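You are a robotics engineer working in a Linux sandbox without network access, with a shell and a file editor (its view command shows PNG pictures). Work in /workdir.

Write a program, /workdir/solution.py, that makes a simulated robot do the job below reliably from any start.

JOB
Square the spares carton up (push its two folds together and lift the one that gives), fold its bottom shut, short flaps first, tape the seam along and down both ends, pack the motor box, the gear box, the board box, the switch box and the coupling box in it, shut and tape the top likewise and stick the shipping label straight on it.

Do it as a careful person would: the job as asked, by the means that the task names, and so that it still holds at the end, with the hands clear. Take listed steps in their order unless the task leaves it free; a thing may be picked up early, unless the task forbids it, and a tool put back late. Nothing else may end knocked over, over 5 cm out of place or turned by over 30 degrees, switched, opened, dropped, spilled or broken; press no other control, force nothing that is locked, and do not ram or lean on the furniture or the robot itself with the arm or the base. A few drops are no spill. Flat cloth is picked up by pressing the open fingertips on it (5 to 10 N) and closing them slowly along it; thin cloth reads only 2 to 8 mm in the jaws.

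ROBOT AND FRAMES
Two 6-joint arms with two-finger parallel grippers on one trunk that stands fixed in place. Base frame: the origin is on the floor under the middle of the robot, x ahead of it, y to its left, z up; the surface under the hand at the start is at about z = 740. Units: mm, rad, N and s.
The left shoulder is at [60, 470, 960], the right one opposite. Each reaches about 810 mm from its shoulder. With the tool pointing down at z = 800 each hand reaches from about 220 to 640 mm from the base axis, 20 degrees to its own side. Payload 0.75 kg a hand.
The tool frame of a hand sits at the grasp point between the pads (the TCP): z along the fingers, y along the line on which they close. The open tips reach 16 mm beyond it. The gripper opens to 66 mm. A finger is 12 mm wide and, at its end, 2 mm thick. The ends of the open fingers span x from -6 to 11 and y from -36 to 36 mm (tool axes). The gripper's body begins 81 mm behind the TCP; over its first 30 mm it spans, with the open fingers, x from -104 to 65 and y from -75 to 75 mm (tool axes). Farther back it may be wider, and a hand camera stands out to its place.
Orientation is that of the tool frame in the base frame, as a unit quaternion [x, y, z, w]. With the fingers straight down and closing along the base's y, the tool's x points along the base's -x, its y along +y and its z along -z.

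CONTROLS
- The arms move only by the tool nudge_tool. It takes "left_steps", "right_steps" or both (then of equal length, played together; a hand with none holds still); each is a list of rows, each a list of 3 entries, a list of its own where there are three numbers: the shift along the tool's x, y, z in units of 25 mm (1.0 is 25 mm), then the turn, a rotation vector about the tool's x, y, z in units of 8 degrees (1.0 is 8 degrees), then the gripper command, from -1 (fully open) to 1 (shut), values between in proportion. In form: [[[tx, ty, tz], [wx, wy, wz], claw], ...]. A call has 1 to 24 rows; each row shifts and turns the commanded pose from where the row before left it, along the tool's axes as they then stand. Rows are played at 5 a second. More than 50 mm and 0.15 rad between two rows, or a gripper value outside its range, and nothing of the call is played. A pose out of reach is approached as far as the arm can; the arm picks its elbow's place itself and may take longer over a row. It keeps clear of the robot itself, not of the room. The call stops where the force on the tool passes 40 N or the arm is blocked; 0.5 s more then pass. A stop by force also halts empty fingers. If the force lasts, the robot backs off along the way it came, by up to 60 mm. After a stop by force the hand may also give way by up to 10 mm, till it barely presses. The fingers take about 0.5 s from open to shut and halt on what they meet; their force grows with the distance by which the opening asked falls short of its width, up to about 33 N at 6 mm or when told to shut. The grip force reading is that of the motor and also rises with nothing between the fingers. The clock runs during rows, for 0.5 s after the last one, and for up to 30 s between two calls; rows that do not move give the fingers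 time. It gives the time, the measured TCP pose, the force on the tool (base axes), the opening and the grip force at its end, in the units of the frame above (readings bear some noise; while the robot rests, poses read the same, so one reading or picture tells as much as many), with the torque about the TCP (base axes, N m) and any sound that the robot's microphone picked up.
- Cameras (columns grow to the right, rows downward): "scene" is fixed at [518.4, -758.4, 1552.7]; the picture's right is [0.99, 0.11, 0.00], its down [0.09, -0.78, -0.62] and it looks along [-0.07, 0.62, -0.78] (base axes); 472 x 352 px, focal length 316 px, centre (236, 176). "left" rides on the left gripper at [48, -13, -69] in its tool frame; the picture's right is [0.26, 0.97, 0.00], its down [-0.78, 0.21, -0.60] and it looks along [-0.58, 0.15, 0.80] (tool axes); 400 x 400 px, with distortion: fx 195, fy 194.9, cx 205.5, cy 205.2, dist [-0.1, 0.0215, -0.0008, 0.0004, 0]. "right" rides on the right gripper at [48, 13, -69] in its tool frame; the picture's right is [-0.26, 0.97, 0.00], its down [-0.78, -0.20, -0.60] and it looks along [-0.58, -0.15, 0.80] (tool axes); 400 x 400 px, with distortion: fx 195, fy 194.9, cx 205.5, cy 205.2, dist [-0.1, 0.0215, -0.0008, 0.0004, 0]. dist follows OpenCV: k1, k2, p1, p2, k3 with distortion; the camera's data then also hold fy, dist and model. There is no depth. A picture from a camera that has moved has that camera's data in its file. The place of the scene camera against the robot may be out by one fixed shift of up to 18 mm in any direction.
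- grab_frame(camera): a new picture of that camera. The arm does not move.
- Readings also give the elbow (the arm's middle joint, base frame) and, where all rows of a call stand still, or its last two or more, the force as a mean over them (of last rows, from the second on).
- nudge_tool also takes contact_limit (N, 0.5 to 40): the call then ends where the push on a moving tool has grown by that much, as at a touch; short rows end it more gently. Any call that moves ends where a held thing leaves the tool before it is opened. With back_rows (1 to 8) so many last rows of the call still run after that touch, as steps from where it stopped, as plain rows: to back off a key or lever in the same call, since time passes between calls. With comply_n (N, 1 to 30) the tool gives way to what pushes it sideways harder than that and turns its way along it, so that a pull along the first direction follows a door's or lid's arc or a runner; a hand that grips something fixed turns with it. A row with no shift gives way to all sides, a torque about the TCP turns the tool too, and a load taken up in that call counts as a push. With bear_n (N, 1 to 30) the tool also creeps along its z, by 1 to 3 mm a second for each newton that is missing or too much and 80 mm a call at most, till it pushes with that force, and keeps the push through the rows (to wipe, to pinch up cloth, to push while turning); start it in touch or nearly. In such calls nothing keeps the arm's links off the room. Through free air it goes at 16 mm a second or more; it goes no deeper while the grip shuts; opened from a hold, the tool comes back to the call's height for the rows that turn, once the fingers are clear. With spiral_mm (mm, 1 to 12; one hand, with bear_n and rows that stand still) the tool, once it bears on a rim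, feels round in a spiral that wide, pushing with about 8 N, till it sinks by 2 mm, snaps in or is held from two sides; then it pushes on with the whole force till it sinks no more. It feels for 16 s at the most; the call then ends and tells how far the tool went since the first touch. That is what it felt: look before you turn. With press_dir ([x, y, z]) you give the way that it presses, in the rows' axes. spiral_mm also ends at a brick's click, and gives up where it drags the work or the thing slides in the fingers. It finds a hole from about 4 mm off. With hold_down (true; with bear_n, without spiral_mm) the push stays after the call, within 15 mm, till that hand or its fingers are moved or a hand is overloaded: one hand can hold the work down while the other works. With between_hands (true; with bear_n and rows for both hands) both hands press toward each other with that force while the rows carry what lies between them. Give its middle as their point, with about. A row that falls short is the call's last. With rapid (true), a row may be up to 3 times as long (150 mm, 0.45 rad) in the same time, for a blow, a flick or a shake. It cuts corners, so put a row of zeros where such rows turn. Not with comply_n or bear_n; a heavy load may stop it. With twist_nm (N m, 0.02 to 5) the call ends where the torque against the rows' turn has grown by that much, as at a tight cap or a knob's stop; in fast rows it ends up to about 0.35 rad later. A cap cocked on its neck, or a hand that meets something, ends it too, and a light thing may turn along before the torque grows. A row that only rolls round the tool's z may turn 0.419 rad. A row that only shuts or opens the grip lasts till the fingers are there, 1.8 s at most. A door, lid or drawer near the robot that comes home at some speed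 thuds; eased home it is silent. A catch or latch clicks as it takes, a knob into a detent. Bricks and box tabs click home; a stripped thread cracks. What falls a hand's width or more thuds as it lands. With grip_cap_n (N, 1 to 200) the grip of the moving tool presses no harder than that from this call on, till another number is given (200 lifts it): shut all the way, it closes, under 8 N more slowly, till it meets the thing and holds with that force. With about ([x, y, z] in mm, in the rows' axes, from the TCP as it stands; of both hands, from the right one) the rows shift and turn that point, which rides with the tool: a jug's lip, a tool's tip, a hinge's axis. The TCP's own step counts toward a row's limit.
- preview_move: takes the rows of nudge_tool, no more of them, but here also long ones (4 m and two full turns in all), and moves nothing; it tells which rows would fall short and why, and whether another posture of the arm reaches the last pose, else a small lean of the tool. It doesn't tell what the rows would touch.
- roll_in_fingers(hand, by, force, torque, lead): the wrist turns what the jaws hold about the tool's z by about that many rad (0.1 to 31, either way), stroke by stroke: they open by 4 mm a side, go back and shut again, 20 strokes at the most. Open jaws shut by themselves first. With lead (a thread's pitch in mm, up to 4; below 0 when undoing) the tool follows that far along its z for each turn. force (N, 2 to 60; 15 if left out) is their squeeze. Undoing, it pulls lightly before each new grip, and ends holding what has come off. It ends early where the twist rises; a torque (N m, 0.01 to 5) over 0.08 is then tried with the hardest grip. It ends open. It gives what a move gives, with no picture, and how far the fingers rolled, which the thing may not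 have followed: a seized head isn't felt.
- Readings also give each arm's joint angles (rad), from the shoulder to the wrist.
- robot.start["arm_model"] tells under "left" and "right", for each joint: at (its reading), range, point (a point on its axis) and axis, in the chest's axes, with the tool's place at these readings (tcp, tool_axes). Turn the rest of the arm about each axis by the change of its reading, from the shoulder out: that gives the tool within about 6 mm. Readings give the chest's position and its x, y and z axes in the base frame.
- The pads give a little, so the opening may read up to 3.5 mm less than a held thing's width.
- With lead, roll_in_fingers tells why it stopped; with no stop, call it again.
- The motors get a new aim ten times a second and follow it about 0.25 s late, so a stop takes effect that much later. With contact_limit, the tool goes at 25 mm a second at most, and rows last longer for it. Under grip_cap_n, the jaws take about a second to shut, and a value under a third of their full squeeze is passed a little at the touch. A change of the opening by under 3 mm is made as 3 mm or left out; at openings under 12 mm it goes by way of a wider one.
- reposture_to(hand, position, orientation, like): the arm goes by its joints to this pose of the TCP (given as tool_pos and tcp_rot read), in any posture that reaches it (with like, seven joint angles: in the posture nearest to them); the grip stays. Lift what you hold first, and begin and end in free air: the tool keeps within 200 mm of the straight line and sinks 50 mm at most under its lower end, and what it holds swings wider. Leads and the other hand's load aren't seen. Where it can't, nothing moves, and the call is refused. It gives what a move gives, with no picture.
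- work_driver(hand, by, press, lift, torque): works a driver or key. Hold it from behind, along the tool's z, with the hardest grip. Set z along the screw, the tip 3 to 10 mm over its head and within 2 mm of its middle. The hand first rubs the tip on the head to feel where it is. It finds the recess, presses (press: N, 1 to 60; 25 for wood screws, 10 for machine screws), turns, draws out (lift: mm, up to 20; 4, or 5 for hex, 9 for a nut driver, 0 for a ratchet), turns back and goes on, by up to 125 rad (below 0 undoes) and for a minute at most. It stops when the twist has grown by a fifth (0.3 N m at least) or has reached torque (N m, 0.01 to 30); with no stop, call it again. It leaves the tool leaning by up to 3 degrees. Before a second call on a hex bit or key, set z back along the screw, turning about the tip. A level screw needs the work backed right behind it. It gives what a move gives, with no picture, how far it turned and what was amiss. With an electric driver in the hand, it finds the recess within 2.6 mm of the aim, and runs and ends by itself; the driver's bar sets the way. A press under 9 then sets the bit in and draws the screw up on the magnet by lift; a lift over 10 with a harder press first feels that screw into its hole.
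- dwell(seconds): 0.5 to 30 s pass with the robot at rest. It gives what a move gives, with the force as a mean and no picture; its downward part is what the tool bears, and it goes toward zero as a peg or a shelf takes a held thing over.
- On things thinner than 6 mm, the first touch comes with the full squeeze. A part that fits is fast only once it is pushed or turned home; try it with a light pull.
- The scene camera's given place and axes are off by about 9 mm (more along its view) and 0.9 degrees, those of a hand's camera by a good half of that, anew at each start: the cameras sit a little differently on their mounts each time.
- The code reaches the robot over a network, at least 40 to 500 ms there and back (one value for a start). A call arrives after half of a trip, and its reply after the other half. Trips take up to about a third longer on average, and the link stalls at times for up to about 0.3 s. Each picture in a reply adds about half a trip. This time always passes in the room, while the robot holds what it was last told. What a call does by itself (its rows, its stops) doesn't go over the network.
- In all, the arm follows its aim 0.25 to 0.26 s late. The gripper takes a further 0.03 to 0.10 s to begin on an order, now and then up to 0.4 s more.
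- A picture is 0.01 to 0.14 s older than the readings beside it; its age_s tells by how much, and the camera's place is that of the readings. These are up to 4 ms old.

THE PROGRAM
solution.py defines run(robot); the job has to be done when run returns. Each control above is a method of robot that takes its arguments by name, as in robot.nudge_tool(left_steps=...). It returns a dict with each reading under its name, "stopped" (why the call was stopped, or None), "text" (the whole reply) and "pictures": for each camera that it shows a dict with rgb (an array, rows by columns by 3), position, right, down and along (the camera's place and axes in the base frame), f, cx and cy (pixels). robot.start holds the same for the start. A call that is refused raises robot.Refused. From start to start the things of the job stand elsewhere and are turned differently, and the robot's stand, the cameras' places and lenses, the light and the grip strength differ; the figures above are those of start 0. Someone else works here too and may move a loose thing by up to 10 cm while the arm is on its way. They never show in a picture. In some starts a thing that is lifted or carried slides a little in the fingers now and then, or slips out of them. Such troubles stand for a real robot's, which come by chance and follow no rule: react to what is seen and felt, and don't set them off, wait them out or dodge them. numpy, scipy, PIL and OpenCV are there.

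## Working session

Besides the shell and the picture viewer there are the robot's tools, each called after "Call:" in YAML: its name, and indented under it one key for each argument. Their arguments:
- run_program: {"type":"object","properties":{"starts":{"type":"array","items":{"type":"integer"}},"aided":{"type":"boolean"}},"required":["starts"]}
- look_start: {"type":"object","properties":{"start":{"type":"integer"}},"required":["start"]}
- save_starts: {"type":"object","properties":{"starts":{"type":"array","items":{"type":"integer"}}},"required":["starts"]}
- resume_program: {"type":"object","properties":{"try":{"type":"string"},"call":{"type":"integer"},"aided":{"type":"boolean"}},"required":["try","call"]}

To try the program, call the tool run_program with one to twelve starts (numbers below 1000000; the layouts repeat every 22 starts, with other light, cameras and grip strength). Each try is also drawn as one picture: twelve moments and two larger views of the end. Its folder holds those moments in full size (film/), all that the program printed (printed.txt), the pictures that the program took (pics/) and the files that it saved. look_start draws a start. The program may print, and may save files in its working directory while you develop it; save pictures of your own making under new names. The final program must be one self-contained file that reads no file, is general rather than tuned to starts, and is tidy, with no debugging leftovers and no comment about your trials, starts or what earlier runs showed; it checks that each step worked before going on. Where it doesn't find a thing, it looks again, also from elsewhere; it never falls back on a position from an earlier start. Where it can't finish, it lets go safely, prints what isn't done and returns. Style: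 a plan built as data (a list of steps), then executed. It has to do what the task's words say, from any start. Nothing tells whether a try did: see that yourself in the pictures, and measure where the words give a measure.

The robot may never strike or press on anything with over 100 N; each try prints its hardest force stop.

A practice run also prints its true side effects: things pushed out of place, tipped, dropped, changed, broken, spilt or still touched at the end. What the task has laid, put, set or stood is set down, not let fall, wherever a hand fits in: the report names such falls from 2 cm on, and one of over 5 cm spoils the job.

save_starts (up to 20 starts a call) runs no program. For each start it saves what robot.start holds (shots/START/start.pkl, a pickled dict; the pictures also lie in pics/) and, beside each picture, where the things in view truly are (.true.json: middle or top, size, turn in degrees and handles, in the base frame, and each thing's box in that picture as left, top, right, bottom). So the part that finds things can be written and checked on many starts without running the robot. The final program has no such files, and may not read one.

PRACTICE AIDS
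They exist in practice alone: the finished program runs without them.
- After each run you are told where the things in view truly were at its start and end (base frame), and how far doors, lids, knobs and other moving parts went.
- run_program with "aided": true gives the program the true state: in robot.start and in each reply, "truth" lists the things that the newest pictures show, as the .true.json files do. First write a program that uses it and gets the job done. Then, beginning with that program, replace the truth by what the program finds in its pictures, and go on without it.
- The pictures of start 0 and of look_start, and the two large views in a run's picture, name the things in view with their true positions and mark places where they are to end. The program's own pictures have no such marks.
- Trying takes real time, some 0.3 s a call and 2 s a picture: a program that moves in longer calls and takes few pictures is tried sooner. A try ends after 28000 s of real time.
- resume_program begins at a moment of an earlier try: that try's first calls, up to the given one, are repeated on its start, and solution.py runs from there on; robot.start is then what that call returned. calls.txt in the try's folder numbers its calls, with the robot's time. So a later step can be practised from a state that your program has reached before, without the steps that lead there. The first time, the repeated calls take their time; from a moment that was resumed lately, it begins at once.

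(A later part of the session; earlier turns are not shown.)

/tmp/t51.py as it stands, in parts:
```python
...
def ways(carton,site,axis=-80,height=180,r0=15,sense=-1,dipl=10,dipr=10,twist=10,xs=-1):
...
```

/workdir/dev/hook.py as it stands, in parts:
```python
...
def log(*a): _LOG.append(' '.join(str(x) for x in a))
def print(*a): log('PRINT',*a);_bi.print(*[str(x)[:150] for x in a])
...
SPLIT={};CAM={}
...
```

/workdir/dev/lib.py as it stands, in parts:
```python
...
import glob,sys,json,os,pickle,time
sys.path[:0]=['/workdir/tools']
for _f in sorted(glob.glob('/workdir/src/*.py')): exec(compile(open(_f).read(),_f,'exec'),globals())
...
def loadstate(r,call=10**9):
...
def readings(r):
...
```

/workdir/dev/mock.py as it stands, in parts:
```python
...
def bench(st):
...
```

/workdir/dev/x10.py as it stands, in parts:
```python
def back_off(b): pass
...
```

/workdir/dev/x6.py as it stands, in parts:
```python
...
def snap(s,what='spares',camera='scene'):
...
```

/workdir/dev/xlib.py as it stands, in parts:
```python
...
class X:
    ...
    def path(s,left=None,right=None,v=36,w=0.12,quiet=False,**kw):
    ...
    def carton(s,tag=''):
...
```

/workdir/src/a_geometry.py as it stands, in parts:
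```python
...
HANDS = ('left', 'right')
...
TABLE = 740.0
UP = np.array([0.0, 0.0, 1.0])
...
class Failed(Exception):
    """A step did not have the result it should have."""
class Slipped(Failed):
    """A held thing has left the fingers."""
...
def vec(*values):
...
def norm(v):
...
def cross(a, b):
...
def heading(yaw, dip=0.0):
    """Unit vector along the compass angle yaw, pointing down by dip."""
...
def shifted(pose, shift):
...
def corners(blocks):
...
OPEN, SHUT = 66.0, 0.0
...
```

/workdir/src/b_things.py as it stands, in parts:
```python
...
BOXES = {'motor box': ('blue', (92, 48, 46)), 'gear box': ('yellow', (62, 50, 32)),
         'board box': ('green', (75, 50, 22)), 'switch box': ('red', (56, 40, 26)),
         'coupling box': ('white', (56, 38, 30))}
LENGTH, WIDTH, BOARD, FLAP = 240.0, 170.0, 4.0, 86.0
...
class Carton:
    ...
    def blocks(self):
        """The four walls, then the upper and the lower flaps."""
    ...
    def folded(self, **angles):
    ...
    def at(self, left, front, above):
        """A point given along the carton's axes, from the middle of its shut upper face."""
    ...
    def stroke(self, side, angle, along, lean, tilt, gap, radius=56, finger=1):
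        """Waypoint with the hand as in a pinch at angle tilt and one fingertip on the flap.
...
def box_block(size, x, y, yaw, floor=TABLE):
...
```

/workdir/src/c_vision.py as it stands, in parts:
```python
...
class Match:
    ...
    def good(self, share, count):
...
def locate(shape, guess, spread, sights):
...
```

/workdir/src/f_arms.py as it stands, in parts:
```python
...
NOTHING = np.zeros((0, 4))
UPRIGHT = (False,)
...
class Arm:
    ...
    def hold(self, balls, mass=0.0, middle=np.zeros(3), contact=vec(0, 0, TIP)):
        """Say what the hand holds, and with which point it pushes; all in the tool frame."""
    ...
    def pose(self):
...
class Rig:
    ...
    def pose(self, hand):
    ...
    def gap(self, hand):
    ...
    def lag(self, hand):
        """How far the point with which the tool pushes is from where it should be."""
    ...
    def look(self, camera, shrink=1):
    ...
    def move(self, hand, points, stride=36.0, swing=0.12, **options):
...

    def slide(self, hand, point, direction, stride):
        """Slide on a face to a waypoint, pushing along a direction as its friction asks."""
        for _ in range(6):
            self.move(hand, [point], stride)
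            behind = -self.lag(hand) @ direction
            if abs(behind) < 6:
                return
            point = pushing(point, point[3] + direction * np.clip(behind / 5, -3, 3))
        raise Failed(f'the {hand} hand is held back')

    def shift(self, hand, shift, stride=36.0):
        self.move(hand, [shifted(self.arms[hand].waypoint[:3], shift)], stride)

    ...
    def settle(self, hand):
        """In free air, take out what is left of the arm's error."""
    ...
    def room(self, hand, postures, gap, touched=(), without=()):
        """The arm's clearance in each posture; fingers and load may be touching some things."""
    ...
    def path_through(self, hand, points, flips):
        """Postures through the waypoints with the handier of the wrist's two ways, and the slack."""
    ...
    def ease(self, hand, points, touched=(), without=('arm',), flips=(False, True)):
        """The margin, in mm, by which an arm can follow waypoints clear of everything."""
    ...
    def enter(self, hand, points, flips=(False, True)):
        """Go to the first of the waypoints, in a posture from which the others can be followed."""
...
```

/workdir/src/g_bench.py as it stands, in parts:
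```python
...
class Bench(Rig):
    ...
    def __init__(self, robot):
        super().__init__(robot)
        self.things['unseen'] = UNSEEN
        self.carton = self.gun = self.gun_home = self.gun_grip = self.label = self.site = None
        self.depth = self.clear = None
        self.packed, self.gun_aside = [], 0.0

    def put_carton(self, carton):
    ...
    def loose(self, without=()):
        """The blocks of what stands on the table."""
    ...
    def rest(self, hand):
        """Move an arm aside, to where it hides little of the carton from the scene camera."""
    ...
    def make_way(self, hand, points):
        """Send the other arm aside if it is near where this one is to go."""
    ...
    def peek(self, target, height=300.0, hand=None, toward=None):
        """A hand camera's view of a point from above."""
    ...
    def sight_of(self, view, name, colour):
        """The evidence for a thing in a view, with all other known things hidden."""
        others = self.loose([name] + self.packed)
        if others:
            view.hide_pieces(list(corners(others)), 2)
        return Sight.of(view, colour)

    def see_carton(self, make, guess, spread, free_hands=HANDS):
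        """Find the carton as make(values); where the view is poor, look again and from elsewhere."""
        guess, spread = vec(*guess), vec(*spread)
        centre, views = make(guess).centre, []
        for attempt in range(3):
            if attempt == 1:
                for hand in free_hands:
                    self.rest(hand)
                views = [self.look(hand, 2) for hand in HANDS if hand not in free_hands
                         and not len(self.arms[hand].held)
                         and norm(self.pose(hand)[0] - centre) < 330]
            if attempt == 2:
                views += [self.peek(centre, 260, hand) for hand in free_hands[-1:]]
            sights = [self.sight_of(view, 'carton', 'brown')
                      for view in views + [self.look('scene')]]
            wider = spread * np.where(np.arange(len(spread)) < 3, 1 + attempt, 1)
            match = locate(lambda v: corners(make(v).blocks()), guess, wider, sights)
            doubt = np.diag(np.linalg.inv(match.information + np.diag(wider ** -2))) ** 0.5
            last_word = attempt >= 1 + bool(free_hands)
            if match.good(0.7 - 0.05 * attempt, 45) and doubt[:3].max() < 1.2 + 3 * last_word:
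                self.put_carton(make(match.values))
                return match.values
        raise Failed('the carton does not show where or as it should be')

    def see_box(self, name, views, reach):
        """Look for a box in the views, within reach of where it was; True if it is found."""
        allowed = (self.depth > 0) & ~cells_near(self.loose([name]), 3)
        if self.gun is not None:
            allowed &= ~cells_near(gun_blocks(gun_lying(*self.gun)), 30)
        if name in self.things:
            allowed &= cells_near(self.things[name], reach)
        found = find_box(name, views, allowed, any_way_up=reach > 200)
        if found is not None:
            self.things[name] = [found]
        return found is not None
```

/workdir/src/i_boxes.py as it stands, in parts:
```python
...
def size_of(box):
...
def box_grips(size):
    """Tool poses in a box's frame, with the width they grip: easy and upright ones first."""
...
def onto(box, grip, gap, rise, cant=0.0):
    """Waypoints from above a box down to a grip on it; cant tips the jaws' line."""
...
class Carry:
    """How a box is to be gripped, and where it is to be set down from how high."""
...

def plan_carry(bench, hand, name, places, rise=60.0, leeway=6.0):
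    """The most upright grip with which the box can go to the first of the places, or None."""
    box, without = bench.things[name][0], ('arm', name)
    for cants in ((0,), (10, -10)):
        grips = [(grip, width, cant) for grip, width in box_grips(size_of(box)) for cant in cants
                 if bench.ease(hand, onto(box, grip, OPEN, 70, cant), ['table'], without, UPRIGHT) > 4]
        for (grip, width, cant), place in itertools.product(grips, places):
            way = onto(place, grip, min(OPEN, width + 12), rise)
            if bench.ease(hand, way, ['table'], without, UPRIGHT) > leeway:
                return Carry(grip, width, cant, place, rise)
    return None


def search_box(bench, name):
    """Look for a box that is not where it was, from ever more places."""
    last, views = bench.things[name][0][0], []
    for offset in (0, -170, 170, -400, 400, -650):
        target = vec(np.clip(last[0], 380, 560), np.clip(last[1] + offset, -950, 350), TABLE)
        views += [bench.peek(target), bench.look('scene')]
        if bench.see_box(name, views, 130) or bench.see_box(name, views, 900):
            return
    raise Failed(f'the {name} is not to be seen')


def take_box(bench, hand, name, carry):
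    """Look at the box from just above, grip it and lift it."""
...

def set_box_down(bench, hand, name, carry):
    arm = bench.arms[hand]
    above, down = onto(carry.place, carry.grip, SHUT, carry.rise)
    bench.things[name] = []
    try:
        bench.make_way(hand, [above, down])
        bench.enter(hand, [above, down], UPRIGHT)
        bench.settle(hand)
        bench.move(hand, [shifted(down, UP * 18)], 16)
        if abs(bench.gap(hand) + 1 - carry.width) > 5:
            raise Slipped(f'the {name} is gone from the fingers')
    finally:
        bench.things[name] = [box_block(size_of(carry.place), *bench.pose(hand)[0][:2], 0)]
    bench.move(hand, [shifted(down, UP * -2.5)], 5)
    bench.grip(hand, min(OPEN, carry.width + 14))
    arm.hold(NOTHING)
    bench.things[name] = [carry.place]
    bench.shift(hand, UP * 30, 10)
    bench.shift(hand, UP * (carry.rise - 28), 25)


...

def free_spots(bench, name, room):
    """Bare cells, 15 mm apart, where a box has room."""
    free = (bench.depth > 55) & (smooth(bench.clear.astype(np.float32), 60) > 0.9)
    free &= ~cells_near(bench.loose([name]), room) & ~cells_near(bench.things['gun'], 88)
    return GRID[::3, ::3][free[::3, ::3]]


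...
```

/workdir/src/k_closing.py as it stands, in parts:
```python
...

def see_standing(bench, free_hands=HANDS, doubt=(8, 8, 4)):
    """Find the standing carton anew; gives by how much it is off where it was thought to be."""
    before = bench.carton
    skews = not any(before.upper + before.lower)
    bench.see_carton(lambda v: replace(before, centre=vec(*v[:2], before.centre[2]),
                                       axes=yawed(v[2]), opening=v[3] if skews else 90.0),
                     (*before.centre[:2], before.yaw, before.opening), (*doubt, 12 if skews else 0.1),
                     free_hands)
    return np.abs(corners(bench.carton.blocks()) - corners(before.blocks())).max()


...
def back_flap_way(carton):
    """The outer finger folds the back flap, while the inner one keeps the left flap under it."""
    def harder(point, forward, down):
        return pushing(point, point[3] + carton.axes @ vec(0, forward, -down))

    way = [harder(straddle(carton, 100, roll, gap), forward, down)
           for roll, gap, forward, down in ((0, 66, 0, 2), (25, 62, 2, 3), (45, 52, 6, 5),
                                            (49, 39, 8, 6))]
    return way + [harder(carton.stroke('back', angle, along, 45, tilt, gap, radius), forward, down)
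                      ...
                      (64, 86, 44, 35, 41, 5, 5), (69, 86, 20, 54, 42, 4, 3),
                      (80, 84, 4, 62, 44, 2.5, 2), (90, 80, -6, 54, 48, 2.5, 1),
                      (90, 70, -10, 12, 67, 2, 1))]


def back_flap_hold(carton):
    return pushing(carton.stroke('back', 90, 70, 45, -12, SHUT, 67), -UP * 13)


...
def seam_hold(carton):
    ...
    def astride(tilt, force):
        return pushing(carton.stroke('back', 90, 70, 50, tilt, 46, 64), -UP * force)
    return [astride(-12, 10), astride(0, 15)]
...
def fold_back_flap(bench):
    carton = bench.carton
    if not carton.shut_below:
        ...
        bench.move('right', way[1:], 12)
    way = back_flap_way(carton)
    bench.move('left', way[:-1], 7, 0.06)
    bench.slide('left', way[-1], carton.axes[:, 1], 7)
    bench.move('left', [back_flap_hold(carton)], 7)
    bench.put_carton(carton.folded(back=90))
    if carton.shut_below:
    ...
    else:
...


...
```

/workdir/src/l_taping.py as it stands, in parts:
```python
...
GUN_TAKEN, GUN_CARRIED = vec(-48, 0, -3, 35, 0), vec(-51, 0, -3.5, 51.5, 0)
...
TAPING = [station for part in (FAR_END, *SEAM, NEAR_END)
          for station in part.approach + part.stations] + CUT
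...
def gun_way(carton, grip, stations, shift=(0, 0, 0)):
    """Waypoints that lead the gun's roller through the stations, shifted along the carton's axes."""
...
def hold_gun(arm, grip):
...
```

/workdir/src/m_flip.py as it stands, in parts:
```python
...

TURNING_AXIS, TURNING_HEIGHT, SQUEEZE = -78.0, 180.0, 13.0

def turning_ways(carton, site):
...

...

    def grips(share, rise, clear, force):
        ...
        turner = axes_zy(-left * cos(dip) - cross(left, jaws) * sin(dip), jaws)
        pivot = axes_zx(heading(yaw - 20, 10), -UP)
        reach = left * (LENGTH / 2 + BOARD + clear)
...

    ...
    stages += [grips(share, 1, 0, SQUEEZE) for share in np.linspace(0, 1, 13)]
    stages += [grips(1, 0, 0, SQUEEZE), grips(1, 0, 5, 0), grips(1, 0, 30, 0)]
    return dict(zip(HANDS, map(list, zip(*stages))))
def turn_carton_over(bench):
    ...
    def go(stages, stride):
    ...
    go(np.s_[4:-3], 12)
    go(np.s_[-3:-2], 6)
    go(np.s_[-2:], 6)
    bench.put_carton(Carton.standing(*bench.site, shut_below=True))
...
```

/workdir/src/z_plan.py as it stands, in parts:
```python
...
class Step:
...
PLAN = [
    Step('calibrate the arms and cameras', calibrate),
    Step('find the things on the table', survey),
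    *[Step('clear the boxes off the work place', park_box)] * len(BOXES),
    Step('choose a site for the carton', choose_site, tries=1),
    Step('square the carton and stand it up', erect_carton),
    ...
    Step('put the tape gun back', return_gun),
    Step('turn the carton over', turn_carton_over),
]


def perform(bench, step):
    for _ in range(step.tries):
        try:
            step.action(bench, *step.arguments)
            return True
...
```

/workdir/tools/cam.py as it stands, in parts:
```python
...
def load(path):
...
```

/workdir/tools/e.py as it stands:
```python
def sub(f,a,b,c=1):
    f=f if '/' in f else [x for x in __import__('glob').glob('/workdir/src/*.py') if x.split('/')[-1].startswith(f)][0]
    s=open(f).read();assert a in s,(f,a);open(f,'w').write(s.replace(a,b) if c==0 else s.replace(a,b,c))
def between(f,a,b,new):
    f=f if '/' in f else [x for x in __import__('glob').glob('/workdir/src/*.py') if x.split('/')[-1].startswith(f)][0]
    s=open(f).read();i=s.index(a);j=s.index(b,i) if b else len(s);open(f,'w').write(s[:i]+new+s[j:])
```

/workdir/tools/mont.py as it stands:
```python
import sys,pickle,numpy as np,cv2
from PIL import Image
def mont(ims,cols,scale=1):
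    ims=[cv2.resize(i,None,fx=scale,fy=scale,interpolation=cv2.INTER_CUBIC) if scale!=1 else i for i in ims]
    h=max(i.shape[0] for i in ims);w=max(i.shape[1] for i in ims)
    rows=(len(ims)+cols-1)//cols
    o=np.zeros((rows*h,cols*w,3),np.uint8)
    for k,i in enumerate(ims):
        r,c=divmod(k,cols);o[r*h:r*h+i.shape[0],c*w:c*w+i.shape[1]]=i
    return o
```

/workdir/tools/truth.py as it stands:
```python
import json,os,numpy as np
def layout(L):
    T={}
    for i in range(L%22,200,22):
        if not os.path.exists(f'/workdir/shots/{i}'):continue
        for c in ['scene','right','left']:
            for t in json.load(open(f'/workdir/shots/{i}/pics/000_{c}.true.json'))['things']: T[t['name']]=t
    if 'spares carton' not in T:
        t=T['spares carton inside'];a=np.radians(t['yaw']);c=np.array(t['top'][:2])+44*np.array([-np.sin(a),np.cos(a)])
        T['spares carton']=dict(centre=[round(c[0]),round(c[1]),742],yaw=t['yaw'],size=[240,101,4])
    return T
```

```bash
cd /workdir; grep -n "packed" src/*.py; python - <<'E'
import sys;sys.path.insert(0,'/workdir/tools')
from e import *
sub('m_flip','-78.0, 180.0, 13.0','-78.0, 180.0, 11.0')
sub('m_flip','heading(yaw - 20, 10)','heading(yaw - 24, 8)')
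sub('m_flip',"    go(np.s_[-3:-2], 6)\n","    go(np.s_[-3:-2], 7)\n")
sub('m_flip',"stages += [grips(1, 0, 0, SQUEEZE), grips(1, 0, 5, 0)","stages += [grips(1, -0.04, 0, SQUEEZE), grips(1, 0, 5, 0)")
sub('g_bench',"self.packed, self.gun_aside = [], 0.0","self.stacks, self.gun_aside = [0.0, 0.0], 0.0")
sub('g_bench',"self.loose([name] + self.packed)","self.loose([name])")
between('g_bench','    def see_carton(','    def see_box(','''    def see_carton(self, make, guess, spread, free_hands=HANDS, views=()):
        """Find the carton as make(values); where the view is poor, look again and from elsewhere."""
        guess, spread = vec(*guess), vec(*spread)
        centre, views = make(guess).centre, list(views)
        for attempt in range(3):
            if attempt == 1:
                for hand in free_hands:
                    self.rest(hand)
                views += [self.look(hand, 2) for hand in HANDS if hand not in free_hands
                          and not len(self.arms[hand].held)
                          and norm(self.pose(hand)[0] - centre) < 330]
            if attempt == 2:
                views += [self.peek(centre, 260, hand) for hand in free_hands[-1:]]
            sights = [self.sight_of(view, 'carton', 'brown')
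                      for view in views + [self.look('scene')]]
            wider = spread * np.where(np.arange(len(spread)) < 3, 1 + attempt, 1)
            match = locate(lambda v: corners(make(v).blocks()), guess, wider, sights)
            doubt = np.diag(np.linalg.inv(match.information + np.diag(wider ** -2))) ** 0.5
            last_word = attempt >= 1 + bool(free_hands)
            if match.good(0.7 - 0.05 * attempt, 45) and doubt[:3].max() < 1.2 + 3 * last_word:
                self.put_carton(make(match.values))
                return match.values
        raise Failed('the carton does not show where or as it should be')

''')
sub('k_closing',"def see_standing(bench, free_hands=HANDS, doubt=(8, 8, 4)):","def see_standing(bench, free_hands=HANDS, doubt=(8, 8, 4), views=()):")
sub('k_closing',"                     free_hands)","                     free_hands, views)")
between('i_boxes','def plan_carry(','def search_box(','''def plan_carry(bench, hand, name, places, rise=60.0, leeway=6.0, touched=('table',)):
    """The most upright grip with which the box can go to the first of the places, or None."""
    box, without = bench.things[name][0], ('arm', name)
    for cants in ((0,), (10, -10)):
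        grips = [(grip, width, cant) for grip, width in box_grips(size_of(box)) for cant in cants
                 if bench.ease(hand, onto(box, grip, OPEN, 70, cant), ['table'], without, UPRIGHT) > 4]
        for (grip, width, cant), place in itertools.product(grips, places):
            above, down = onto(place, grip, min(OPEN, width + 12), rise)
            sway = cross(down[1][:, 1], UP) * 9
            way = [above, down, shifted(down, sway), shifted(down, -sway)]
            if bench.ease(hand, way, touched, without, UPRIGHT) > leeway:
                return Carry(grip, width, cant, place, rise)
    return None


''')
between('i_boxes','def set_box_down(','def free_spots(','''def check_held(bench, hand, name, carry):
    if abs(bench.gap(hand) + 1 - carry.width) > 5:
        raise Slipped(f'the {name} is gone from the fingers')


def bring_box(bench, hand, name, carry):
    way = onto(carry.place, carry.grip, SHUT, carry.rise)
    bench.make_way(hand, way)
    bench.enter(hand, way, UPRIGHT)
    bench.settle(hand)
    check_held(bench, hand, name, carry)


def set_box_down(bench, hand, name, carry):
    above, down = onto(carry.place, carry.grip, SHUT, carry.rise)
    bench.move(hand, [shifted(down, UP * 16)], 16)
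    check_held(bench, hand, name, carry)
    bench.move(hand, [shifted(down, UP * -2.5)], 5)
    bench.grip(hand, min(OPEN, carry.width + 14))
    bench.arms[hand].hold(NOTHING)
    bench.shift(hand, UP * 30, 10)
    bench.shift(hand, UP * (carry.rise - 28), 25)


def carry_box(bench, hand, name, carry, stages=(bring_box, set_box_down)):
    """Take a box through the stages; if it falls on the way, find where it has got to."""
    take_box(bench, hand, name, carry)
    size, bench.things[name] = size_of(carry.place), []
    try:
        for stage in stages:
            stage(bench, hand, name, carry)
        bench.things[name] = [carry.place]
    except Slipped:
        bench.things[name] = [box_block(size, *bench.pose(hand)[0][:2], 0)]
        back_off(bench)
        search_box(bench, name)
        raise


''')
E
cat > src/n_packing.py <<'E'


# ----------------------------------------------------------- steps: packing

STACK_PLACES, PACKING_HEIGHT = (48.0, -48.0), 215.0


def lower_stack(bench, name):
    """The stack to put a box on, so that both stay as low as can be when all are in."""
    waiting = [name] + [other for other in BOXES if other in bench.things and other != name]
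    heights = vec(*(size_of(bench.things[other][0])[2] for other in waiting))
    return min(itertools.product((0, 1), repeat=len(waiting)), key=lambda stacks: round(max(
        bench.stacks[stack] + heights[np.equal(stacks, stack)].sum() for stack in (0, 1))))[0]


def stack_places(carton, size, stack, height):
    """A box on a stack of that height, turned in each of four ways."""
    return [box_block(size, *carton.at(STACK_PLACES[stack], 0, 0)[:2], carton.yaw + more,
                      TABLE + 2 * BOARD + height) for more in (0, 180, 90, 270)]


def enter_carton(bench, hand, name, carry):
    """Line the hand up with the opening, which is barely wider, and go in between the flaps."""
    before = bench.carton
    see_standing(bench, (), views=[bench.look(hand, 2)])
    turned = bench.carton.axes @ before.axes.T
    carry.place = np.vstack([bench.carton.centre + turned @ (carry.place[0] - before.centre),
                             carry.place[1:] @ turned.T])
    above, down = onto(carry.place, carry.grip, SHUT, carry.rise)
    rim = bench.carton.at(0, 0, FLAP)[2] - down[0][2]
    bench.move(hand, [above, shifted(down, UP * (rim - 48))], 18)
    bench.settle(hand)
    bench.move(hand, [shifted(down, UP * (rim - 94))], 7)
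    if bench.lag(hand)[2] > 8:
        bench.move(hand, [above], 18)
        raise Failed('the hand caught on a flap')


def pack_box(bench, name):
    stack, size = lower_stack(bench, name), size_of(bench.things[name][0])
    places = stack_places(bench.carton, size, stack, bench.stacks[stack])
    carry = plan_carry(bench, 'right', name, places, PACKING_HEIGHT - bench.stacks[stack], 3,
                       ('table', 'carton'))
    if not carry:
        raise Failed(f'no grip takes the {name} into the carton')
    carry_box(bench, 'right', name, carry, (bring_box, enter_carton, set_box_down))
    bench.stacks[stack] += size[2]
    del bench.things[name]
E
python - <<'E'
import sys;sys.path.insert(0,'/workdir/tools')
from e import *
sub('z_plan',"    Step('turn the carton over', turn_carton_over),\n","""    Step('turn the carton over', turn_carton_over),
    *[Step(f'pack the {name}', pack_box, (name,)) for name in BOXES],
    *[Step('fold the top shut', fold, tries=1)
      for fold in (fold_right_flap, fold_left_flap, fold_back_flap, fold_front_flap)],
    Step('take the tape gun', take_gun),
    *[Step('tape the top', part, tries=1) for part in (tape_far_end, tape_seam, tape_near_end)],
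    Step('put the tape gun back', return_gun),
""")
E
cat > /tmp/t52.py <<'E'
import sys;sys.path.insert(0,'/workdir/dev')
from lib import *
b=loadstate('097');b.stacks=[0,0];print(b.carton)
for name in BOXES:
    t=time.time();stack,size=lower_stack(b,name),size_of(b.things[name][0])
    places=stack_places(b.carton,size,stack,b.stacks[stack])
    c=plan_carry(b,'right',name,places,PACKING_HEIGHT-b.stacks[stack],3,('table','carton'))
    if c:
        w=onto(c.place,c.grip,c.width+12,c.rise)
        print(name,stack,c.width,c.cant,'z',b.carton.axes.T@w[1][1][:,2],'x',b.carton.axes.T@w[1][1][:,0],b.ease('right',w,['table','carton'],('arm',name),UPRIGHT),time.time()-t)
    else: print(name,None)
    b.stacks[stack]+=size[2];del b.things[name]
E
python /tmp/t52.py
```

```text
src/g_bench.py:35:        self.packed, self.gun_aside = [], 0.0
src/g_bench.py:82:        others = self.loose([name] + self.packed)
Carton(centre=array([ 451. , -191.1,  791.5]), axes=array([[-0.5, -0.9,  0. ],
       [ 0.9, -0.5,  0. ],
       [ 0. ,  0. ,  1. ]]), opening=90.0, upper=(0, 0, 0, 0), lower=(90, 90, 90, 90))
motor box 0 48.00000000000001 0 z [ 0.2 -0.  -1. ] x [ 1.  -0.   0.2] 6.999999999999886 0.027826309204101562
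gear box 0 50.0 0 z [ 0.4 -0.  -0.9] x [-0.9 -0.  -0.4] 6.999999999999858 0.026877403259277344
board box 1 50.0 0 z [-0.2  0.  -1. ] x [-1.  -0.   0.2] 6.999999999999943 0.03694772720336914
switch box 1 40.0 0 z [-0.4  0.  -0.9] x [ 0.9 -0.  -0.4] 6.999999999999886 0.021325349807739258
coupling box 1 38.0 0 z [-0.2  0.  -1. ] x [-1.  -0.   0.2] 7.0 0.050229549407958984
```

```bash
cd /workdir; python - <<'E'
import sys;sys.path.insert(0,'/workdir/tools')
from e import *
between('i_boxes','def carry_box(','def free_spots(','''def carry_box(bench, hand, name, carry, stages=(bring_box, set_box_down)):
    """Take a box through the stages. If it falls, find it again; if a stage fails, put it back."""
    take_box(bench, hand, name, carry)
    origin, bench.things[name] = bench.things[name][0], []
    try:
        for stage in stages:
            stage(bench, hand, name, carry)
        bench.things[name] = [carry.place]
    except Slipped:
        bench.things[name] = [box_block(size_of(origin), *bench.pose(hand)[0][:2], 0)]
        back_off(bench)
        search_box(bench, name)
        raise
    except Failed:
        try:
            if len(bench.arms[hand].held):
                bench.shift(hand, UP * max(0, carry.place[0, 2] + carry.rise - bench.pose(hand)[0][2]))
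                for stage in (bring_box, set_box_down):
                    stage(bench, hand, name, replace(carry, place=origin, rise=70.0))
        finally:
            bench.things[name] = [origin]
        raise


''')
E
cat > dev/x11.py <<'E'
def back_off(b): pass
SNAP.update(['enter_carton'])
_sbd=set_box_down
def set_box_down(b,h,n,c):
    _sbd(b,h,n,c);log('  aimed',c.place[0]);snap(b,'box','right');snap(b)
i=[k for k,s in enumerate(PLAN) if s.action is pack_box][0]
PLAN[:]=PLAN[i:i+9]
SPLIT.update(fold_right_flap=3,fold_left_flap=4,fold_back_flap=3,fold_front_flap=4)
E
python dev/mk.py dev/x11.py 097 435
```

```text
2571 lines
```

Call:
resume_program:
  try: "097_start0"
  call: 435
  aided: true

```text
start 0: the program ran to its end; ended at 1002 s after 162 calls; force stops 0; side effects: sc carton right top is still touched; sc carton front top is still touched; picture: runs/098_start0/film.png
truly, at the start (base frame, mm): spares carton middle [420.0, -255.0, 742.0], turned -71.0 degrees; motor box middle [376.0, -40.0, 763.0], turned -94.0 degrees; spares carton inside top [378.0, -269.0, 828.0], turned -71.0 degrees; gear box middle [441.0, 102.0, 756.0], turned 21.0 degrees; board box middle [501.0, -26.0, 751.0], turned -78.0 degrees; switch box middle [379.0, 196.0, 753.0], turned 48.0 degrees; coupling box middle [593.0, -156.0, 755.0], turned 106.0 degrees; shipping label middle [557.0, 163.0, 815.0], turned -75.0 degrees; spares carton left bottom flap middle [323.0, -251.0, 749.0], turned to 0.0 degrees (shut 90.0, open 0.0); spares carton left wall middle [408.0, -221.0, 749.0], turned to 2.0 degrees (shut 90.0, open 0.0); spares carton front bottom flap middle [331.0, -286.0, 742.0], turned to 0.0 degrees (shut 90.0, open 0.0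); spares carton left top flap middle [493.0, -192.0, 749.0], turned to 0.0 degrees (shut 90.0, open 0.0); spares carton front top flap middle [508.0, -223.0, 742.0], turned to 0.0 degrees (shut 90.0, open 0.0); spares carton back bottom flap middle [388.0, -446.0, 752.0], turned to 0.0 degrees (shut 90.0, open 0.0); spares carton back wall middle [476.0, -415.0, 752.0], turned to 178.0 degrees (shut 90.0, open 0.0); label feeder middle [582.0, 169.0, 777.0], turned -75.0 degrees
truly, at the end (base frame, mm): spares carton middle [522.0, -151.0, 792.0], turned -62.0 degrees; motor box middle [422.0, -149.0, 770.0], turned 119.0 degrees; gear box middle [422.0, -152.0, 809.0], turned 118.0 degrees; coupling box middle [472.0, -237.0, 810.0], turned -60.0 degrees; shipping label middle [557.0, 163.0, 815.0], turned -75.0 degrees; spares carton left top flap middle [411.0, -124.0, 839.0], turned to 90.0 degrees (shut 90.0, open 0.0); spares carton right top flap middle [483.0, -265.0, 833.0], turned to 98.6 degrees (shut 90.0, open 0.0); spares carton right wall middle [504.0, -302.0, 792.0], turned to 87.8 degrees (shut 90.0, open 0.0); spares carton front top flap middle [484.0, -171.0, 843.0], turned to 90.3 degrees (shut 90.0, open 0.0); spares carton left wall middle [390.0, -87.0, 792.0], turned to 87.8 degrees (shut 90.0, open 0.0); spares carton back top flap middle [372.0, -237.0, 886.0], turned to 0.5 degrees (shut 90.0, open 0.0); spares carton left bottom flap middle [411.0, -124.0, 745.0], turned to 89.7 degrees (shut 90.0, open 0.0); spares carton back wall middle [372.0, -238.0, 792.0], turned to 92.2 degrees (shut 90.0, open 0.0); spares carton back bottom flap middle [410.0, -217.0, 742.0], turned to 90.0 degrees (shut 90.0, open 0.0); label feeder middle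 [582.0, 169.0, 777.0], turned -75.0 degrees; red tape gun middle [524.0, -642.0, 769.0], turned 14.0 degrees
truly, parts that move: spares carton left bottom flap turns from 90 (shut) to 0 (open) degrees: 0 at the start, 0 to 89.7 on the way, 89.7 at the end; spares carton left wall turns from 90 (shut) to 0 (open) degrees: 2 at the start, 2 to 87.8 on the way, 87.8 at the end; spares carton front bottom flap turns from 90 (shut) to 0 (open) degrees: 0 at the start, 0 to 90.1 on the way, 89.9 at the end; spares carton left top flap turns from 90 (shut) to 0 (open) degrees: 0 at the start, -1.5 to 96.8 on the way, 90 at the end; spares carton front top flap turns from 90 (shut) to 0 (open) degrees: 0 at the start, 0 to 90.3 on the way, 90.3 at the end; spares carton back bottom flap turns from 90 (shut) to 0 (open) degrees: 0 at the start, 0 to 90.2 on the way, 90 at the end; spares carton back wall turns from 90 (shut) to 0 (open) degrees: 178 at the start, 92.2 to 178 on the way, 92.2 at the end; spares carton right wall turns from 90 (shut) to 0 (open) degrees: 87.7 at the start, 87.7 to 87.8 on the way, 87.8 at the end
trouble in "fold the top shut": the left hand is held back
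not done: fold the top shut
```

```bash
cd /workdir; dev/p 098 210 | sed 's/; backB 90//;s/; frontB 90//;s/; leftB 90//;s/; rightB 90//;s/; leftW 88//;s/; rightW 88//;s/; backW 92//' | grep -v "grip:\|take_box"
```

```text
/workdir/runs/098_start0
START 0
resumed; lags [array([-0.2,  2.8, -1.1]), array([-0.4, -0.3, -2.6])]
== pack the motor box ('motor box',) call 435 t749
#442 t765 settle:1170 bring_box:1567 | r lag(3,-1,0) r0 g47.6 F(0,0,0) est(0,0,1) rd8
  #444 see [ 451.  -191.1  117.    90. ] -> [ 450.6 -188.4  117.5   90. ] front [ 373.4 -228.6  791.5] | truth  [526, -151, 792] y-63.0 t90
#445 t769 enter_carton:2326 | r lag(3,-2,-1) r0 g47.6 F(0,0,0) est(0,0,1) rd3
    snap 446:  [526, -151, 792] y-63.0 t90
#447 t770 settle:1170 enter_carton:2327 | r lag(0,-1,-4) r0 g47.6 F(0,0,0) est(-1,-1,4) rd3
    snap 448:  [526, -151, 792] y-63.0 t90
#449 t773 enter_carton:2328 | r lag(-1,0,0) r0 g47.6 F(0,0,0) est(0,-1,2) rd3
    snap 450:  [526, -151, 792] y-63.0 t90
#451 t775 set_box_down:1573 | r lag(-1,0,0) r0 g47.6 F(0,0,0) est(1,1,1) rd3
#452 t777 set_box_down:1575 | r lag(-1,0,0) r0 g47.6 F(0,0,0) est(1,0,1) rd3
#454 t780 set_box_down:1578 | r lag(0,0,1) r0 g61.6 F(0,0,0) est(1,0,1) rd6
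#455 t782 set_box_down:1579 | r lag(0,0,1) r0 g61.6 F(0,0,0) est(-1,-1,0) rd6
  aimed [ 428.4 -145.8  771. ]
    snap 456: board box [369, -915, 751] y-145.0 t0; coupling box [492, -776, 755] y145.0 t0; gear box [479, -904, 756] y-46.0 t0; motor box [426, -148, 770] y117.0 t0; switch box [642, -774, 753] y-28.0 t0
    snap 457:  [526, -151, 792] y-63.0 t90
   cpu 1 site [ 452.6 -194.1  119.6]
MARK 457
== pack the gear box ('gear box',) call 457 t782
#465 t804 settle:1170 bring_box:1567 | r lag(0,0,-1) r0 g49.0 F(0,0,0) est(0,0,1) rd1
  #467 see [ 450.6 -188.4  117.5   90. ] -> [ 451.5 -191.9  116.8   89.9] front [ 373.9 -231.1  791.5] | truth  [526, -151, 792] y-63.0 t90
#468 t807 enter_carton:2326 | r lag(4,-3,1) r0 g49.0 F(0,0,0) est(1,2,0) rd4
    snap 469:  [526, -151, 792] y-63.0 t90
#470 t809 settle:1170 enter_carton:2327 | r lag(-3,3,-4) r0 g49.0 F(0,0,0) est(0,0,2) rd14
    snap 471:  [526, -151, 792] y-63.0 t90
#472 t812 enter_carton:2328 | r lag(-2,2,1) r0 g49.0 F(0,0,0) est(0,0,1) rd3
    snap 473:  [526, -151, 792] y-63.0 t90
#474 t813 set_box_down:1573 | r lag(-2,2,1) r0 g49.0 F(0,0,0) est(0,0,0) rd4
#475 t815 set_box_down:1575 | r lag(-2,2,2) r0 g49.0 F(0,0,0) est(0,0,0) rd6
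#477 t818 set_box_down:1578 | r lag(-4,2,1) r0 g63.8 F(0,0,0) est(0,0,-1) rd5
#478 t820 set_box_down:1579 | r lag(-4,2,-1) r0 g63.8 F(0,0,0) est(-1,-1,0) rd5
  aimed [ 429.9 -149.   810. ]
    snap 479: gear box [426, -150, 809] y117.0 t0; motor box [425, -148, 770] y117.0 t0
    snap 480:  [526, -151, 792] y-63.0 t90
   cpu 1 site [ 452.6 -194.1  119.6]
MARK 480
== pack the board box ('board box',) call 480 t820
#487 t839 settle:1170 bring_box:1567 | r lag(2,-2,-2) r0 g48.7 F(0,0,0) est(0,0,1) rd7
  #489 see [ 451.5 -191.9  116.8   90. ] -> [ 450.1 -193.1  118.8   90.1] front [ 373.8 -235.   791.5] | truth  [526, -151, 792] y-63.0 t90
#490 t843 enter_carton:2326 | r lag(2,-4,-2) r0 g48.7 F(0,0,0) est(-1,0,1) rd4
    snap 491:  [526, -151, 792] y-63.0 t90
#492 t845 settle:1170 enter_carton:2327 | r lag(-1,0,-2) r0 g48.7 F(0,0,0) est(-1,0,2) rd9
    snap 493:  [526, -151, 792] y-63.0 t90
#494 t847 enter_carton:2328 | r lag(0,2,2) r0 g48.7 F(0,0,0) est(0,0,1) rd4
    snap 495:  [526, -151, 792] y-63.0 t90
#496 t850 set_box_down:1573 | r lag(-1,2,2) r0 g48.7 F(0,0,0) est(0,0,0) rd3
#497 t851 set_box_down:1575 | r lag(1,2,2) r0 g48.7 F(0,0,0) est(0,0,0) rd3
#499 t854 set_box_down:1578 | r lag(1,1,1) r0 g63.8 F(0,0,0) est(-1,0,0) rd5
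#500 t856 set_box_down:1579 | r lag(-1,2,4) r1 g63.8 F(0,0,0) est(0,0,-2) rd5
  aimed [ 473.2 -235.2  759. ]
    snap 501: board box [470, -234, 758] y-61.0 t0; gear box [426, -150, 809] y117.0 t0; motor box [425, -148, 770] y117.0 t0
    snap 502:  [526, -151, 792] y-63.0 t90
   cpu 1 site [ 452.6 -194.1  119.6]
MARK 502
== pack the switch box ('switch box',) call 502 t856
#509 t875 settle:1170 bring_box:1567 | r lag(2,-4,-2) r1 g38.9 F(0,0,0) est(0,0,1) rd5
  #511 see [ 450.1 -193.1  118.8   90. ] -> [ 451.7 -192.1  116.5   90. ] front [ 373.9 -230.9  791.5] | truth  [526, -151, 792] y-63.0 t90
#512 t879 enter_carton:2326 | r lag(1,-4,0) r0 g38.9 F(0,0,0) est(0,0,0) rd4
    snap 513:  [526, -151, 792] y-63.0 t90
#514 t881 settle:1170 enter_carton:2327 | r lag(0,1,-1) r0 g38.9 F(0,0,0) est(0,-1,-1) rd13
    snap 515:  [526, -151, 792] y-63.0 t90
#516 t883 enter_carton:2328 | r lag(-1,3,-1) r1 g38.9 F(0,0,0) est(0,-1,0) rd4
    snap 517:  [526, -151, 792] y-63.0 t90
#518 t885 set_box_down:1573 | r lag(-1,3,-1) r0 g38.9 F(0,0,0) est(1,0,0) rd4
#519 t887 set_box_down:1575 | r lag(0,4,-1) r1 g38.9 F(0,0,0) est(0,-1,0) rd4
#521 t890 set_box_down:1578 | r lag(-1,3,-1) r0 g53.8 F(0,0,0) est(1,0,0) rd6
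#522 t892 set_box_down:1579 | r lag(-1,3,-2) r0 g53.8 F(0,0,0) est(0,-1,0) rd5
  aimed [ 473.2 -235.   783. ]
    snap 523: board box [470, -234, 758] y-61.0 t0; coupling box [492, -776, 755] y145.0 t0; gear box [426, -150, 809] y117.0 t0; motor box [425, -148, 770] y117.0 t0; switch box [473, -237, 782] y-63.0 t0
    snap 524:  [526, -151, 792] y-63.0 t90
   cpu 1 site [ 452.6 -194.1  119.6]
MARK 524
== pack the coupling box ('coupling box',) call 524 t892
#531 t910 settle:1170 bring_box:1567 | r lag(-1,0,-3) r1 g36.1 F(0,0,0) est(-1,-1,1) rd7
  #533 see [ 451.7 -192.1  116.5   90. ] -> [ 450.  -192.9  118.8   90. ] front [ 373.8 -234.8  791.5] | truth  [526, -151, 792] y-63.0 t90
#534 t914 enter_carton:2326 | r lag(-3,-2,-1) r1 g36.1 F(0,0,0) est(0,0,-1) rd4
    snap 535:  [526, -151, 792] y-63.0 t90
#536 t916 settle:1170 enter_carton:2327 | r lag(1,0,-1) r0 g36.1 F(0,0,0) est(-1,0,0) rd12
    snap 537:  [526, -151, 792] y-63.0 t90
#538 t918 enter_carton:2328 | r lag(2,1,1) r0 g36.1 F(0,0,0) est(0,0,-1) rd3
    snap 539:  [526, -151, 792] y-63.0 t90
#540 t920 set_box_down:1573 | r lag(2,1,0) r0 g36.1 F(0,0,0) est(-1,-1,0) rd4
#541 t922 set_box_down:1575 | r lag(2,0,1) r0 g36.1 F(0,0,0) est(0,0,-2) rd5
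#543 t925 set_box_down:1578 | r lag(2,1,0) r0 g52.1 F(0,0,0) est(-1,-1,0) rd5
#544 t927 set_box_down:1579 | r lag(3,-1,-1) r1 g52.1 F(0,0,0) est(-2,-1,0) rd5
  aimed [ 473.1 -234.9  811. ]
    snap 545: board box [470, -234, 758] y-61.0 t0; coupling box [473, -236, 810] y-62.0 t0; gear box [426, -150, 809] y117.0 t0; motor box [425, -148, 770] y117.0 t0; switch box [473, -237, 782] y-63.0 t0
    snap 546:  [526, -151, 792] y-63.0 t90
   cpu 1 site [ 452.6 -194.1  119.6]
MARK 546
== fold the top shut () call 546 t927
  #547 see [ 450.  -192.9  118.8   90. ] -> [ 451.7 -192.   116.5   90. ] front [ 373.9 -230.9  791.5] | truth  [526, -151, 792] y-63.0 t90
  #551 see [ 451.7 -192.   116.5   90. ] -> [ 451.  -190.9  117.    90. ] front [ 373.5 -230.3  791.5] | truth  [526, -151, 792] y-63.0 t90
#552 t943 pinch_flap:1831 fold_right_flap:1980 | l lag(-2,-1,2) r0 g66.1 F(0,0,0) est(2,-2,0) rd18
    snap 553:  [526, -151, 792] y-63.0 t90
#555 t946 fold_right_flap:1981 | l lag(2,-1,2) r0 g2.5 F(0,0,-6) est(1,-2,-5) rd12
    snap 556:  [525, -151, 792] y-63.0 t90
#557 t948 pinch_flap:1831 fold_right_flap:1982 | r lag(0,0,1) r0 g66.1 F(0,0,0) est(0,0,0) rd10
    snap 558:  [526, -151, 792] y-63.0 t90
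#560 t951 fold_right_flap:1983 | r lag(1,2,-1) r1 g2.5 F(0,0,-7) est(0,0,-6) rd14
    snap 561:  [526, -151, 792] y-63.0 t90
#562 t955 fold_right_flap:1984 | r lag(-1,3,-3) r1 g2.8 F(0,0,-9) est(1,0,-8) rd21
    snap 563:  [526, -151, 792] y-63.0 t90; rightT 43
#564 t957 fold_right_flap:1984 | r lag(-1,2,-4) r1 g2.8 F(0,0,-7) est(1,0,-6) rd19
    snap 565:  [526, -151, 792] y-63.0 t90; rightT 58
#566 t960 fold_right_flap:1986 | r lag(5,-5,1) r1 g32.8 F(0,0,-3) est(-4,0,-3) rd10
    snap 567:  [526, -151, 792] y-63.0 t90; rightT 83
#568 t965 fold_right_flap:1986 | r lag(1,5,-1) r1 g11.2 F(0,0,-4) est(-1,-3,-2) rd10
    snap 569:  [526, -151, 792] y-63.0 t90; rightT 98
#570 t968 fold_right_flap:1988 | r lag(3,6,-1) r1 g0.0 F(0,0,-7) est(-3,-3,-5) rd11
    snap 571:  [526, -151, 792] y-63.0 t90; rightT 99
   cpu 1 site [ 452.6 -194.1  119.6]
MARK 571
== fold the top shut () call 571 t968
#572 t970 let_go:1999 | l lag(2,-3,0) r0 g43.7 F(0,0,0) est(-1,2,2) rd15
    snap 573:  [525, -151, 793] y-63.0 t90; rightT 99
#574 t973 fold_left_flap:2005 | l lag(0,2,-3) r1 g65.8 F(0,0,0) est(2,-4,0) rd10
    snap 575:  [525, -151, 793] y-63.0 t90; rightT 99
#576 t977 fold_left_flap:2006 | l lag(-1,2,-4) r1 g65.8 F(1,-1,-2) est(1,-2,-2) rd19
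    snap 577:  [526, -151, 792] y-63.0 t90; leftT 47; rightT 99
#578 t980 fold_left_flap:2006 | l lag(-1,1,-3) r1 g65.8 F(0,0,-4) est(2,-3,-4) rd7
    snap 579:  [526, -151, 792] y-63.0 t90; leftT 91; rightT 99
   cpu 0 site [ 452.6 -194.1  119.6]
MARK 579
== fold the top shut () call 579 t980
#580 t985 fold_back_flap:2018 | l lag(2,-3,2) r1 g50.4 F(-6,-2,-10) est(-6,-1,-8) rd28
    snap 581:  [526, -152, 792] y-63.0 t90; frontT 36; leftT 97; rightT 99
#582 t989 fold_back_flap:2018 | l lag(5,1,2) r1 g52.6 F(-5,-2,-9) est(-6,-1,-9) rd8
    snap 583:  [522, -151, 792] y-62.0 t90; frontT 61; leftT 89; rightT 99
#584 t992 fold_back_flap:2018 | l lag(0,2,0) r1 g54.3 F(-2,-1,-7) est(2,-9,-8) rd22
    snap 585:  [522, -151, 792] y-62.0 t90; frontT 90; leftT 90; rightT 99
#586 t993 slide:1151 | l lag(5,5,-1) r1 g12.3 F(-2,-1,-5) est(1,-7,-6) rd18
    snap 587:  [522, -151, 792] y-62.0 t90; frontT 90; leftT 90; rightT 99
#588 t995 slide:1151 | l lag(5,5,-1) r1 g12.3 F(-3,-2,-5) est(0,-8,-6) rd16
    snap 589:  [522, -151, 792] y-62.0 t90; frontT 90; leftT 90; rightT 99
#590 t996 slide:1151 | l lag(5,4,-1) r1 g12.6 F(-4,-2,-5) est(-2,-9,-6) rd13
    snap 591:  [522, -151, 792] y-62.0 t90; frontT 90; leftT 90; rightT 99
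#592 t998 slide:1151 | l lag(-13,-8,0) r2 g12.3 F(-5,-3,-5) est(-2,-5,-6) rd10
    snap 593:  [522, -151, 792] y-62.0 t90; frontT 90; leftT 90; rightT 99
#594 t999 slide:1151 | l lag(-19,-11,-1) r2 g11.8 F(-3,-1,-5) est(2,-3,-5) rd15
    snap 595:  [522, -151, 792] y-62.0 t90; frontT 90; leftT 90; rightT 99
#596 t1001 slide:1151 | l lag(-18,-11,-1) r2 g11.5 F(0,0,-5) est(5,-2,-5) rd14
    snap 597:  [522, -151, 792] y-62.0 t90; frontT 90; leftT 90; rightT 99
PRINT trouble in "fold the top shut": the left hand is held back
   cpu 0 site [ 452.6 -194.1  119.6]
MARK 597
PRINT not done: fold the top shut
```

```bash
cd /workdir
python - <<'E'
import sys;sys.path.insert(0,'/workdir/tools')
from e import *
between('f_arms','    def slide(','    def shift(','')
sub('k_closing','''(80, 84, 4, 62, 44, 2.5, 2), (90, 80, -6, 54, 48, 2.5, 1),
                      (90, 70, -10, 12, 67, 2, 1))]''','''(80, 84, 4, 62, 44, 2.5, 2), (90, 80, -6, 54, 48, 2.5, 1),
                      (90, 52, -10, 12, 56, 0.5, 1), (90, 88, -10, 12, 56, 0, 1),
                      (90, 66, -10, 12, 56, 0, 1))]''')
sub('k_closing','''    """The outer finger folds the back flap, while the inner one keeps the left flap under it."""''','''    """The outer finger folds the back flap, while the inner one keeps the left flap under it.

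    At the end it slides to and fro along the flap, so that friction cannot keep it off its place.
    """''')
sub('k_closing',"carton.stroke('back', 90, 70, 45, -12, SHUT, 67)","carton.stroke('back', 90, 70, 45, -12, SHUT, 56)")
sub('k_closing',"carton.stroke('back', 90, 70, 50, tilt, 46, 64)","carton.stroke('back', 90, 70, 50, tilt, 60, 56)")
sub('k_closing','''    way = back_flap_way(carton)
    bench.move('left', way[:-1], 7, 0.06)
    bench.slide('left', way[-1], carton.axes[:, 1], 7)
    bench.move('left', [back_flap_hold(carton)], 7)
''','''    bench.move('left', back_flap_way(carton) + [back_flap_hold(carton)], 7, 0.06)
''')
E
cat > /tmp/t53.py <<'E'
import sys;sys.path.insert(0,'/workdir/dev')
from lib import *
b=loadstate('098',579);c=b.carton.folded(front=90,back=90);b.put_carton(c)
hold_gun(b.arms['right'],GUN_CARRIED)
for st in TAPING:
    w=gun_way(c,GUN_CARRIED,[st]);q,s=b.path_through('right',w,UPRIGHT)
    print(st,round(s),{n:round(float(b.room('right',q,0,without=[k for k in b.things if k!=n]+['arm']).min())) for n in b.things},q[0][3:].round(2))
E
python /tmp/t53.py
```

```text
(-170, 62, 70) 146 {'table': 153, 'platform': 117, 'carton': 69, 'leaflet': 130, 'gun': 200, 'feeder': 200} [-0.3  0.8 -0. ]
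(-160, -10, 84) 110 {'table': 81, 'platform': 117, 'carton': 24, 'leaflet': 121, 'gun': 182, 'feeder': 200} [ 0.1  0.7 -0.3]
(-136, -46, 86) 87 {'table': 45, 'platform': 116, 'carton': 0, 'leaflet': 131, 'gun': 177, 'feeder': 200} [ 0.1  0.5 -0.3]
(-136, -4, 86) 114 {'table': 87, 'platform': 117, 'carton': 0, 'leaflet': 131, 'gun': 200, 'feeder': 200} [ 0.1  0.7 -0.3]
(-150, 30, 80) 131 {'table': 121, 'platform': 117, 'carton': 32, 'leaflet': 130, 'gun': 200, 'feeder': 200} [-0.1  0.8 -0.2]
(-112, 12, 76) 123 {'table': 103, 'platform': 117, 'carton': 0, 'leaflet': 151, 'gun': 200, 'feeder': 200} [-0.3  0.7  0.1]
(-50, 12, 76) 137 {'table': 103, 'platform': 117, 'carton': 0, 'leaflet': 179, 'gun': 200, 'feeder': 200} [-0.5  0.8  0.3]
(-56, 12, 76) 136 {'table': 103, 'platform': 117, 'carton': 0, 'leaflet': 176, 'gun': 200, 'feeder': 200} [-0.4  0.8  0.3]
(10, 12, 74) 148 {'table': 103, 'platform': 116, 'carton': 0, 'leaflet': 200, 'gun': 200, 'feeder': 200} [-0.6  0.9  0.6]
(4, 12, 74) 150 {'table': 103, 'platform': 116, 'carton': 0, 'leaflet': 200, 'gun': 200, 'feeder': 200} [-0.6  0.9  0.5]
(70, 12, 72) 122 {'table': 103, 'platform': 115, 'carton': 0, 'leaflet': 200, 'gun': 200, 'feeder': 200} [-0.7  1.   0.7]
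(64, 12, 72) 124 {'table': 103, 'platform': 115, 'carton': 0, 'leaflet': 200, 'gun': 200, 'feeder': 200} [-0.7  1.   0.7]
(116, 12, 70) 94 {'table': 103, 'platform': 114, 'carton': 0, 'leaflet': 200, 'gun': 200, 'feeder': 200} [-0.7  1.1  0.7]
(150, 22, 44) 3 {'table': 113, 'platform': 101, 'carton': 25, 'leaflet': 200, 'gun': 200, 'feeder': 195} [-1.   1.7  0.5]
(136, -2, 20) -33 {'table': 88, 'platform': 63, 'carton': -13, 'leaflet': 200, 'gun': 200, 'feeder': 198} [-1.3  1.9  0.2]
(136, -42, 20) -39 {'table': 49, 'platform': 34, 'carton': -8, 'leaflet': 200, 'gun': 200, 'feeder': 187} [-1.3  1.8  0.3]
(152, 10, 36) -14 {'table': 99, 'platform': 93, 'carton': 13, 'leaflet': 200, 'gun': 200, 'feeder': 198} [-1.1  1.8  0.3]
(110, 70, 52) 31 {'table': 161, 'platform': 109, 'carton': 58, 'leaflet': 200, 'gun': 200, 'feeder': 200} [-0.9  1.6  0.5]
(50, 80, 58) 72 {'table': 171, 'platform': 114, 'carton': 68, 'leaflet': 200, 'gun': 200, 'feeder': 200} [-0.8  1.4  0.5]
```

```bash
cd /workdir; python - <<'E'
import pickle,json
r=pickle.load(open('runs/098_start0/readings.pkl','rb'))
seen={}
for k,x in r.items():
    for t in x.get('truth') or []:
        seen[t['name']]=t
for n,t in seen.items():
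    if 'label' in n or 'goal' in n or 'leaf' in n or 'motor' in n: print(t)
import sys;sys.path.insert(0,'tools')
from truth import layout
for L in range(22):
    l=layout(L);print(L,l['shipping label']['centre'],l['shipping label']['yaw'],l['label feeder']['centre'],l['leaflet']['centre'])
E
ls runs/085_start0/pics | head -60 | tr '\n' ' '
```

```text
{'name': 'motor box', 'centre': [422.0, -149.0, 770.0], 'size': [92.0, 48.0, 46.0], 'yaw': 119.0, 'tilt': 0, 'foot_top_z': [747.0, 793.0]}
{'name': 'shipping label', 'centre': [557.0, 163.0, 815.0], 'size': [76.0, 114.0, 0.0], 'yaw': -75.0, 'tilt': 0, 'foot_top_z': [814.0, 816.0]}
{'name': 'label feeder', 'centre': [582.0, 169.0, 777.0], 'size': [120.0, 118.0, 75.0], 'yaw': -75.0, 'tilt': 0, 'foot_top_z': [740.0, 815.0]}
{'name': 'leaflet', 'centre': [848.0, -249.0, 873.0], 'size': [420.0, 193.0, 265.0], 'yaw': -72.0, 'tilt': 0, 'foot_top_z': [740.0, 1005.0]}
207_scene.json 207_scene.png 208_scene.json 208_scene.png 211_scene.json 211_scene.png 233_scene.json 233_scene.png 235_scene.json 235_scene.png 237_scene.json 237_scene.png 240_scene.json 240_scene.png 242_scene.json 242_scene.png 244_scene.json 244_scene.png 246_scene.json 246_scene.png 248_scene.json 248_scene.png 250_scene.json 250_scene.png 252_scene.json 252_scene.png 254_scene.json 254_scene.png 256_scene.json 256_scene.png 258_scene.json 258_scene.png 260_scene.json 260_scene.png 262_scene.json 262_scene.png 264_scene.json 264_scene.png 266_scene.json 266_scene.png 268_scene.json 268_scene.png 270_scene.json 270_scene.png 271_scene.json 271_scene.png 274_scene.json 274_scene.png 276_scene.json 276_scene.png 278_scene.json 278_scene.png 280_scene.json 280_scene.png 282_scene.json 282_scene.png 284_scene.json 284_scene.png 286_scene.json 286_scene.png Traceback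 (most recent call last):
  File "<stdin>", line 12, in <module>
KeyError: 'leaflet'
```

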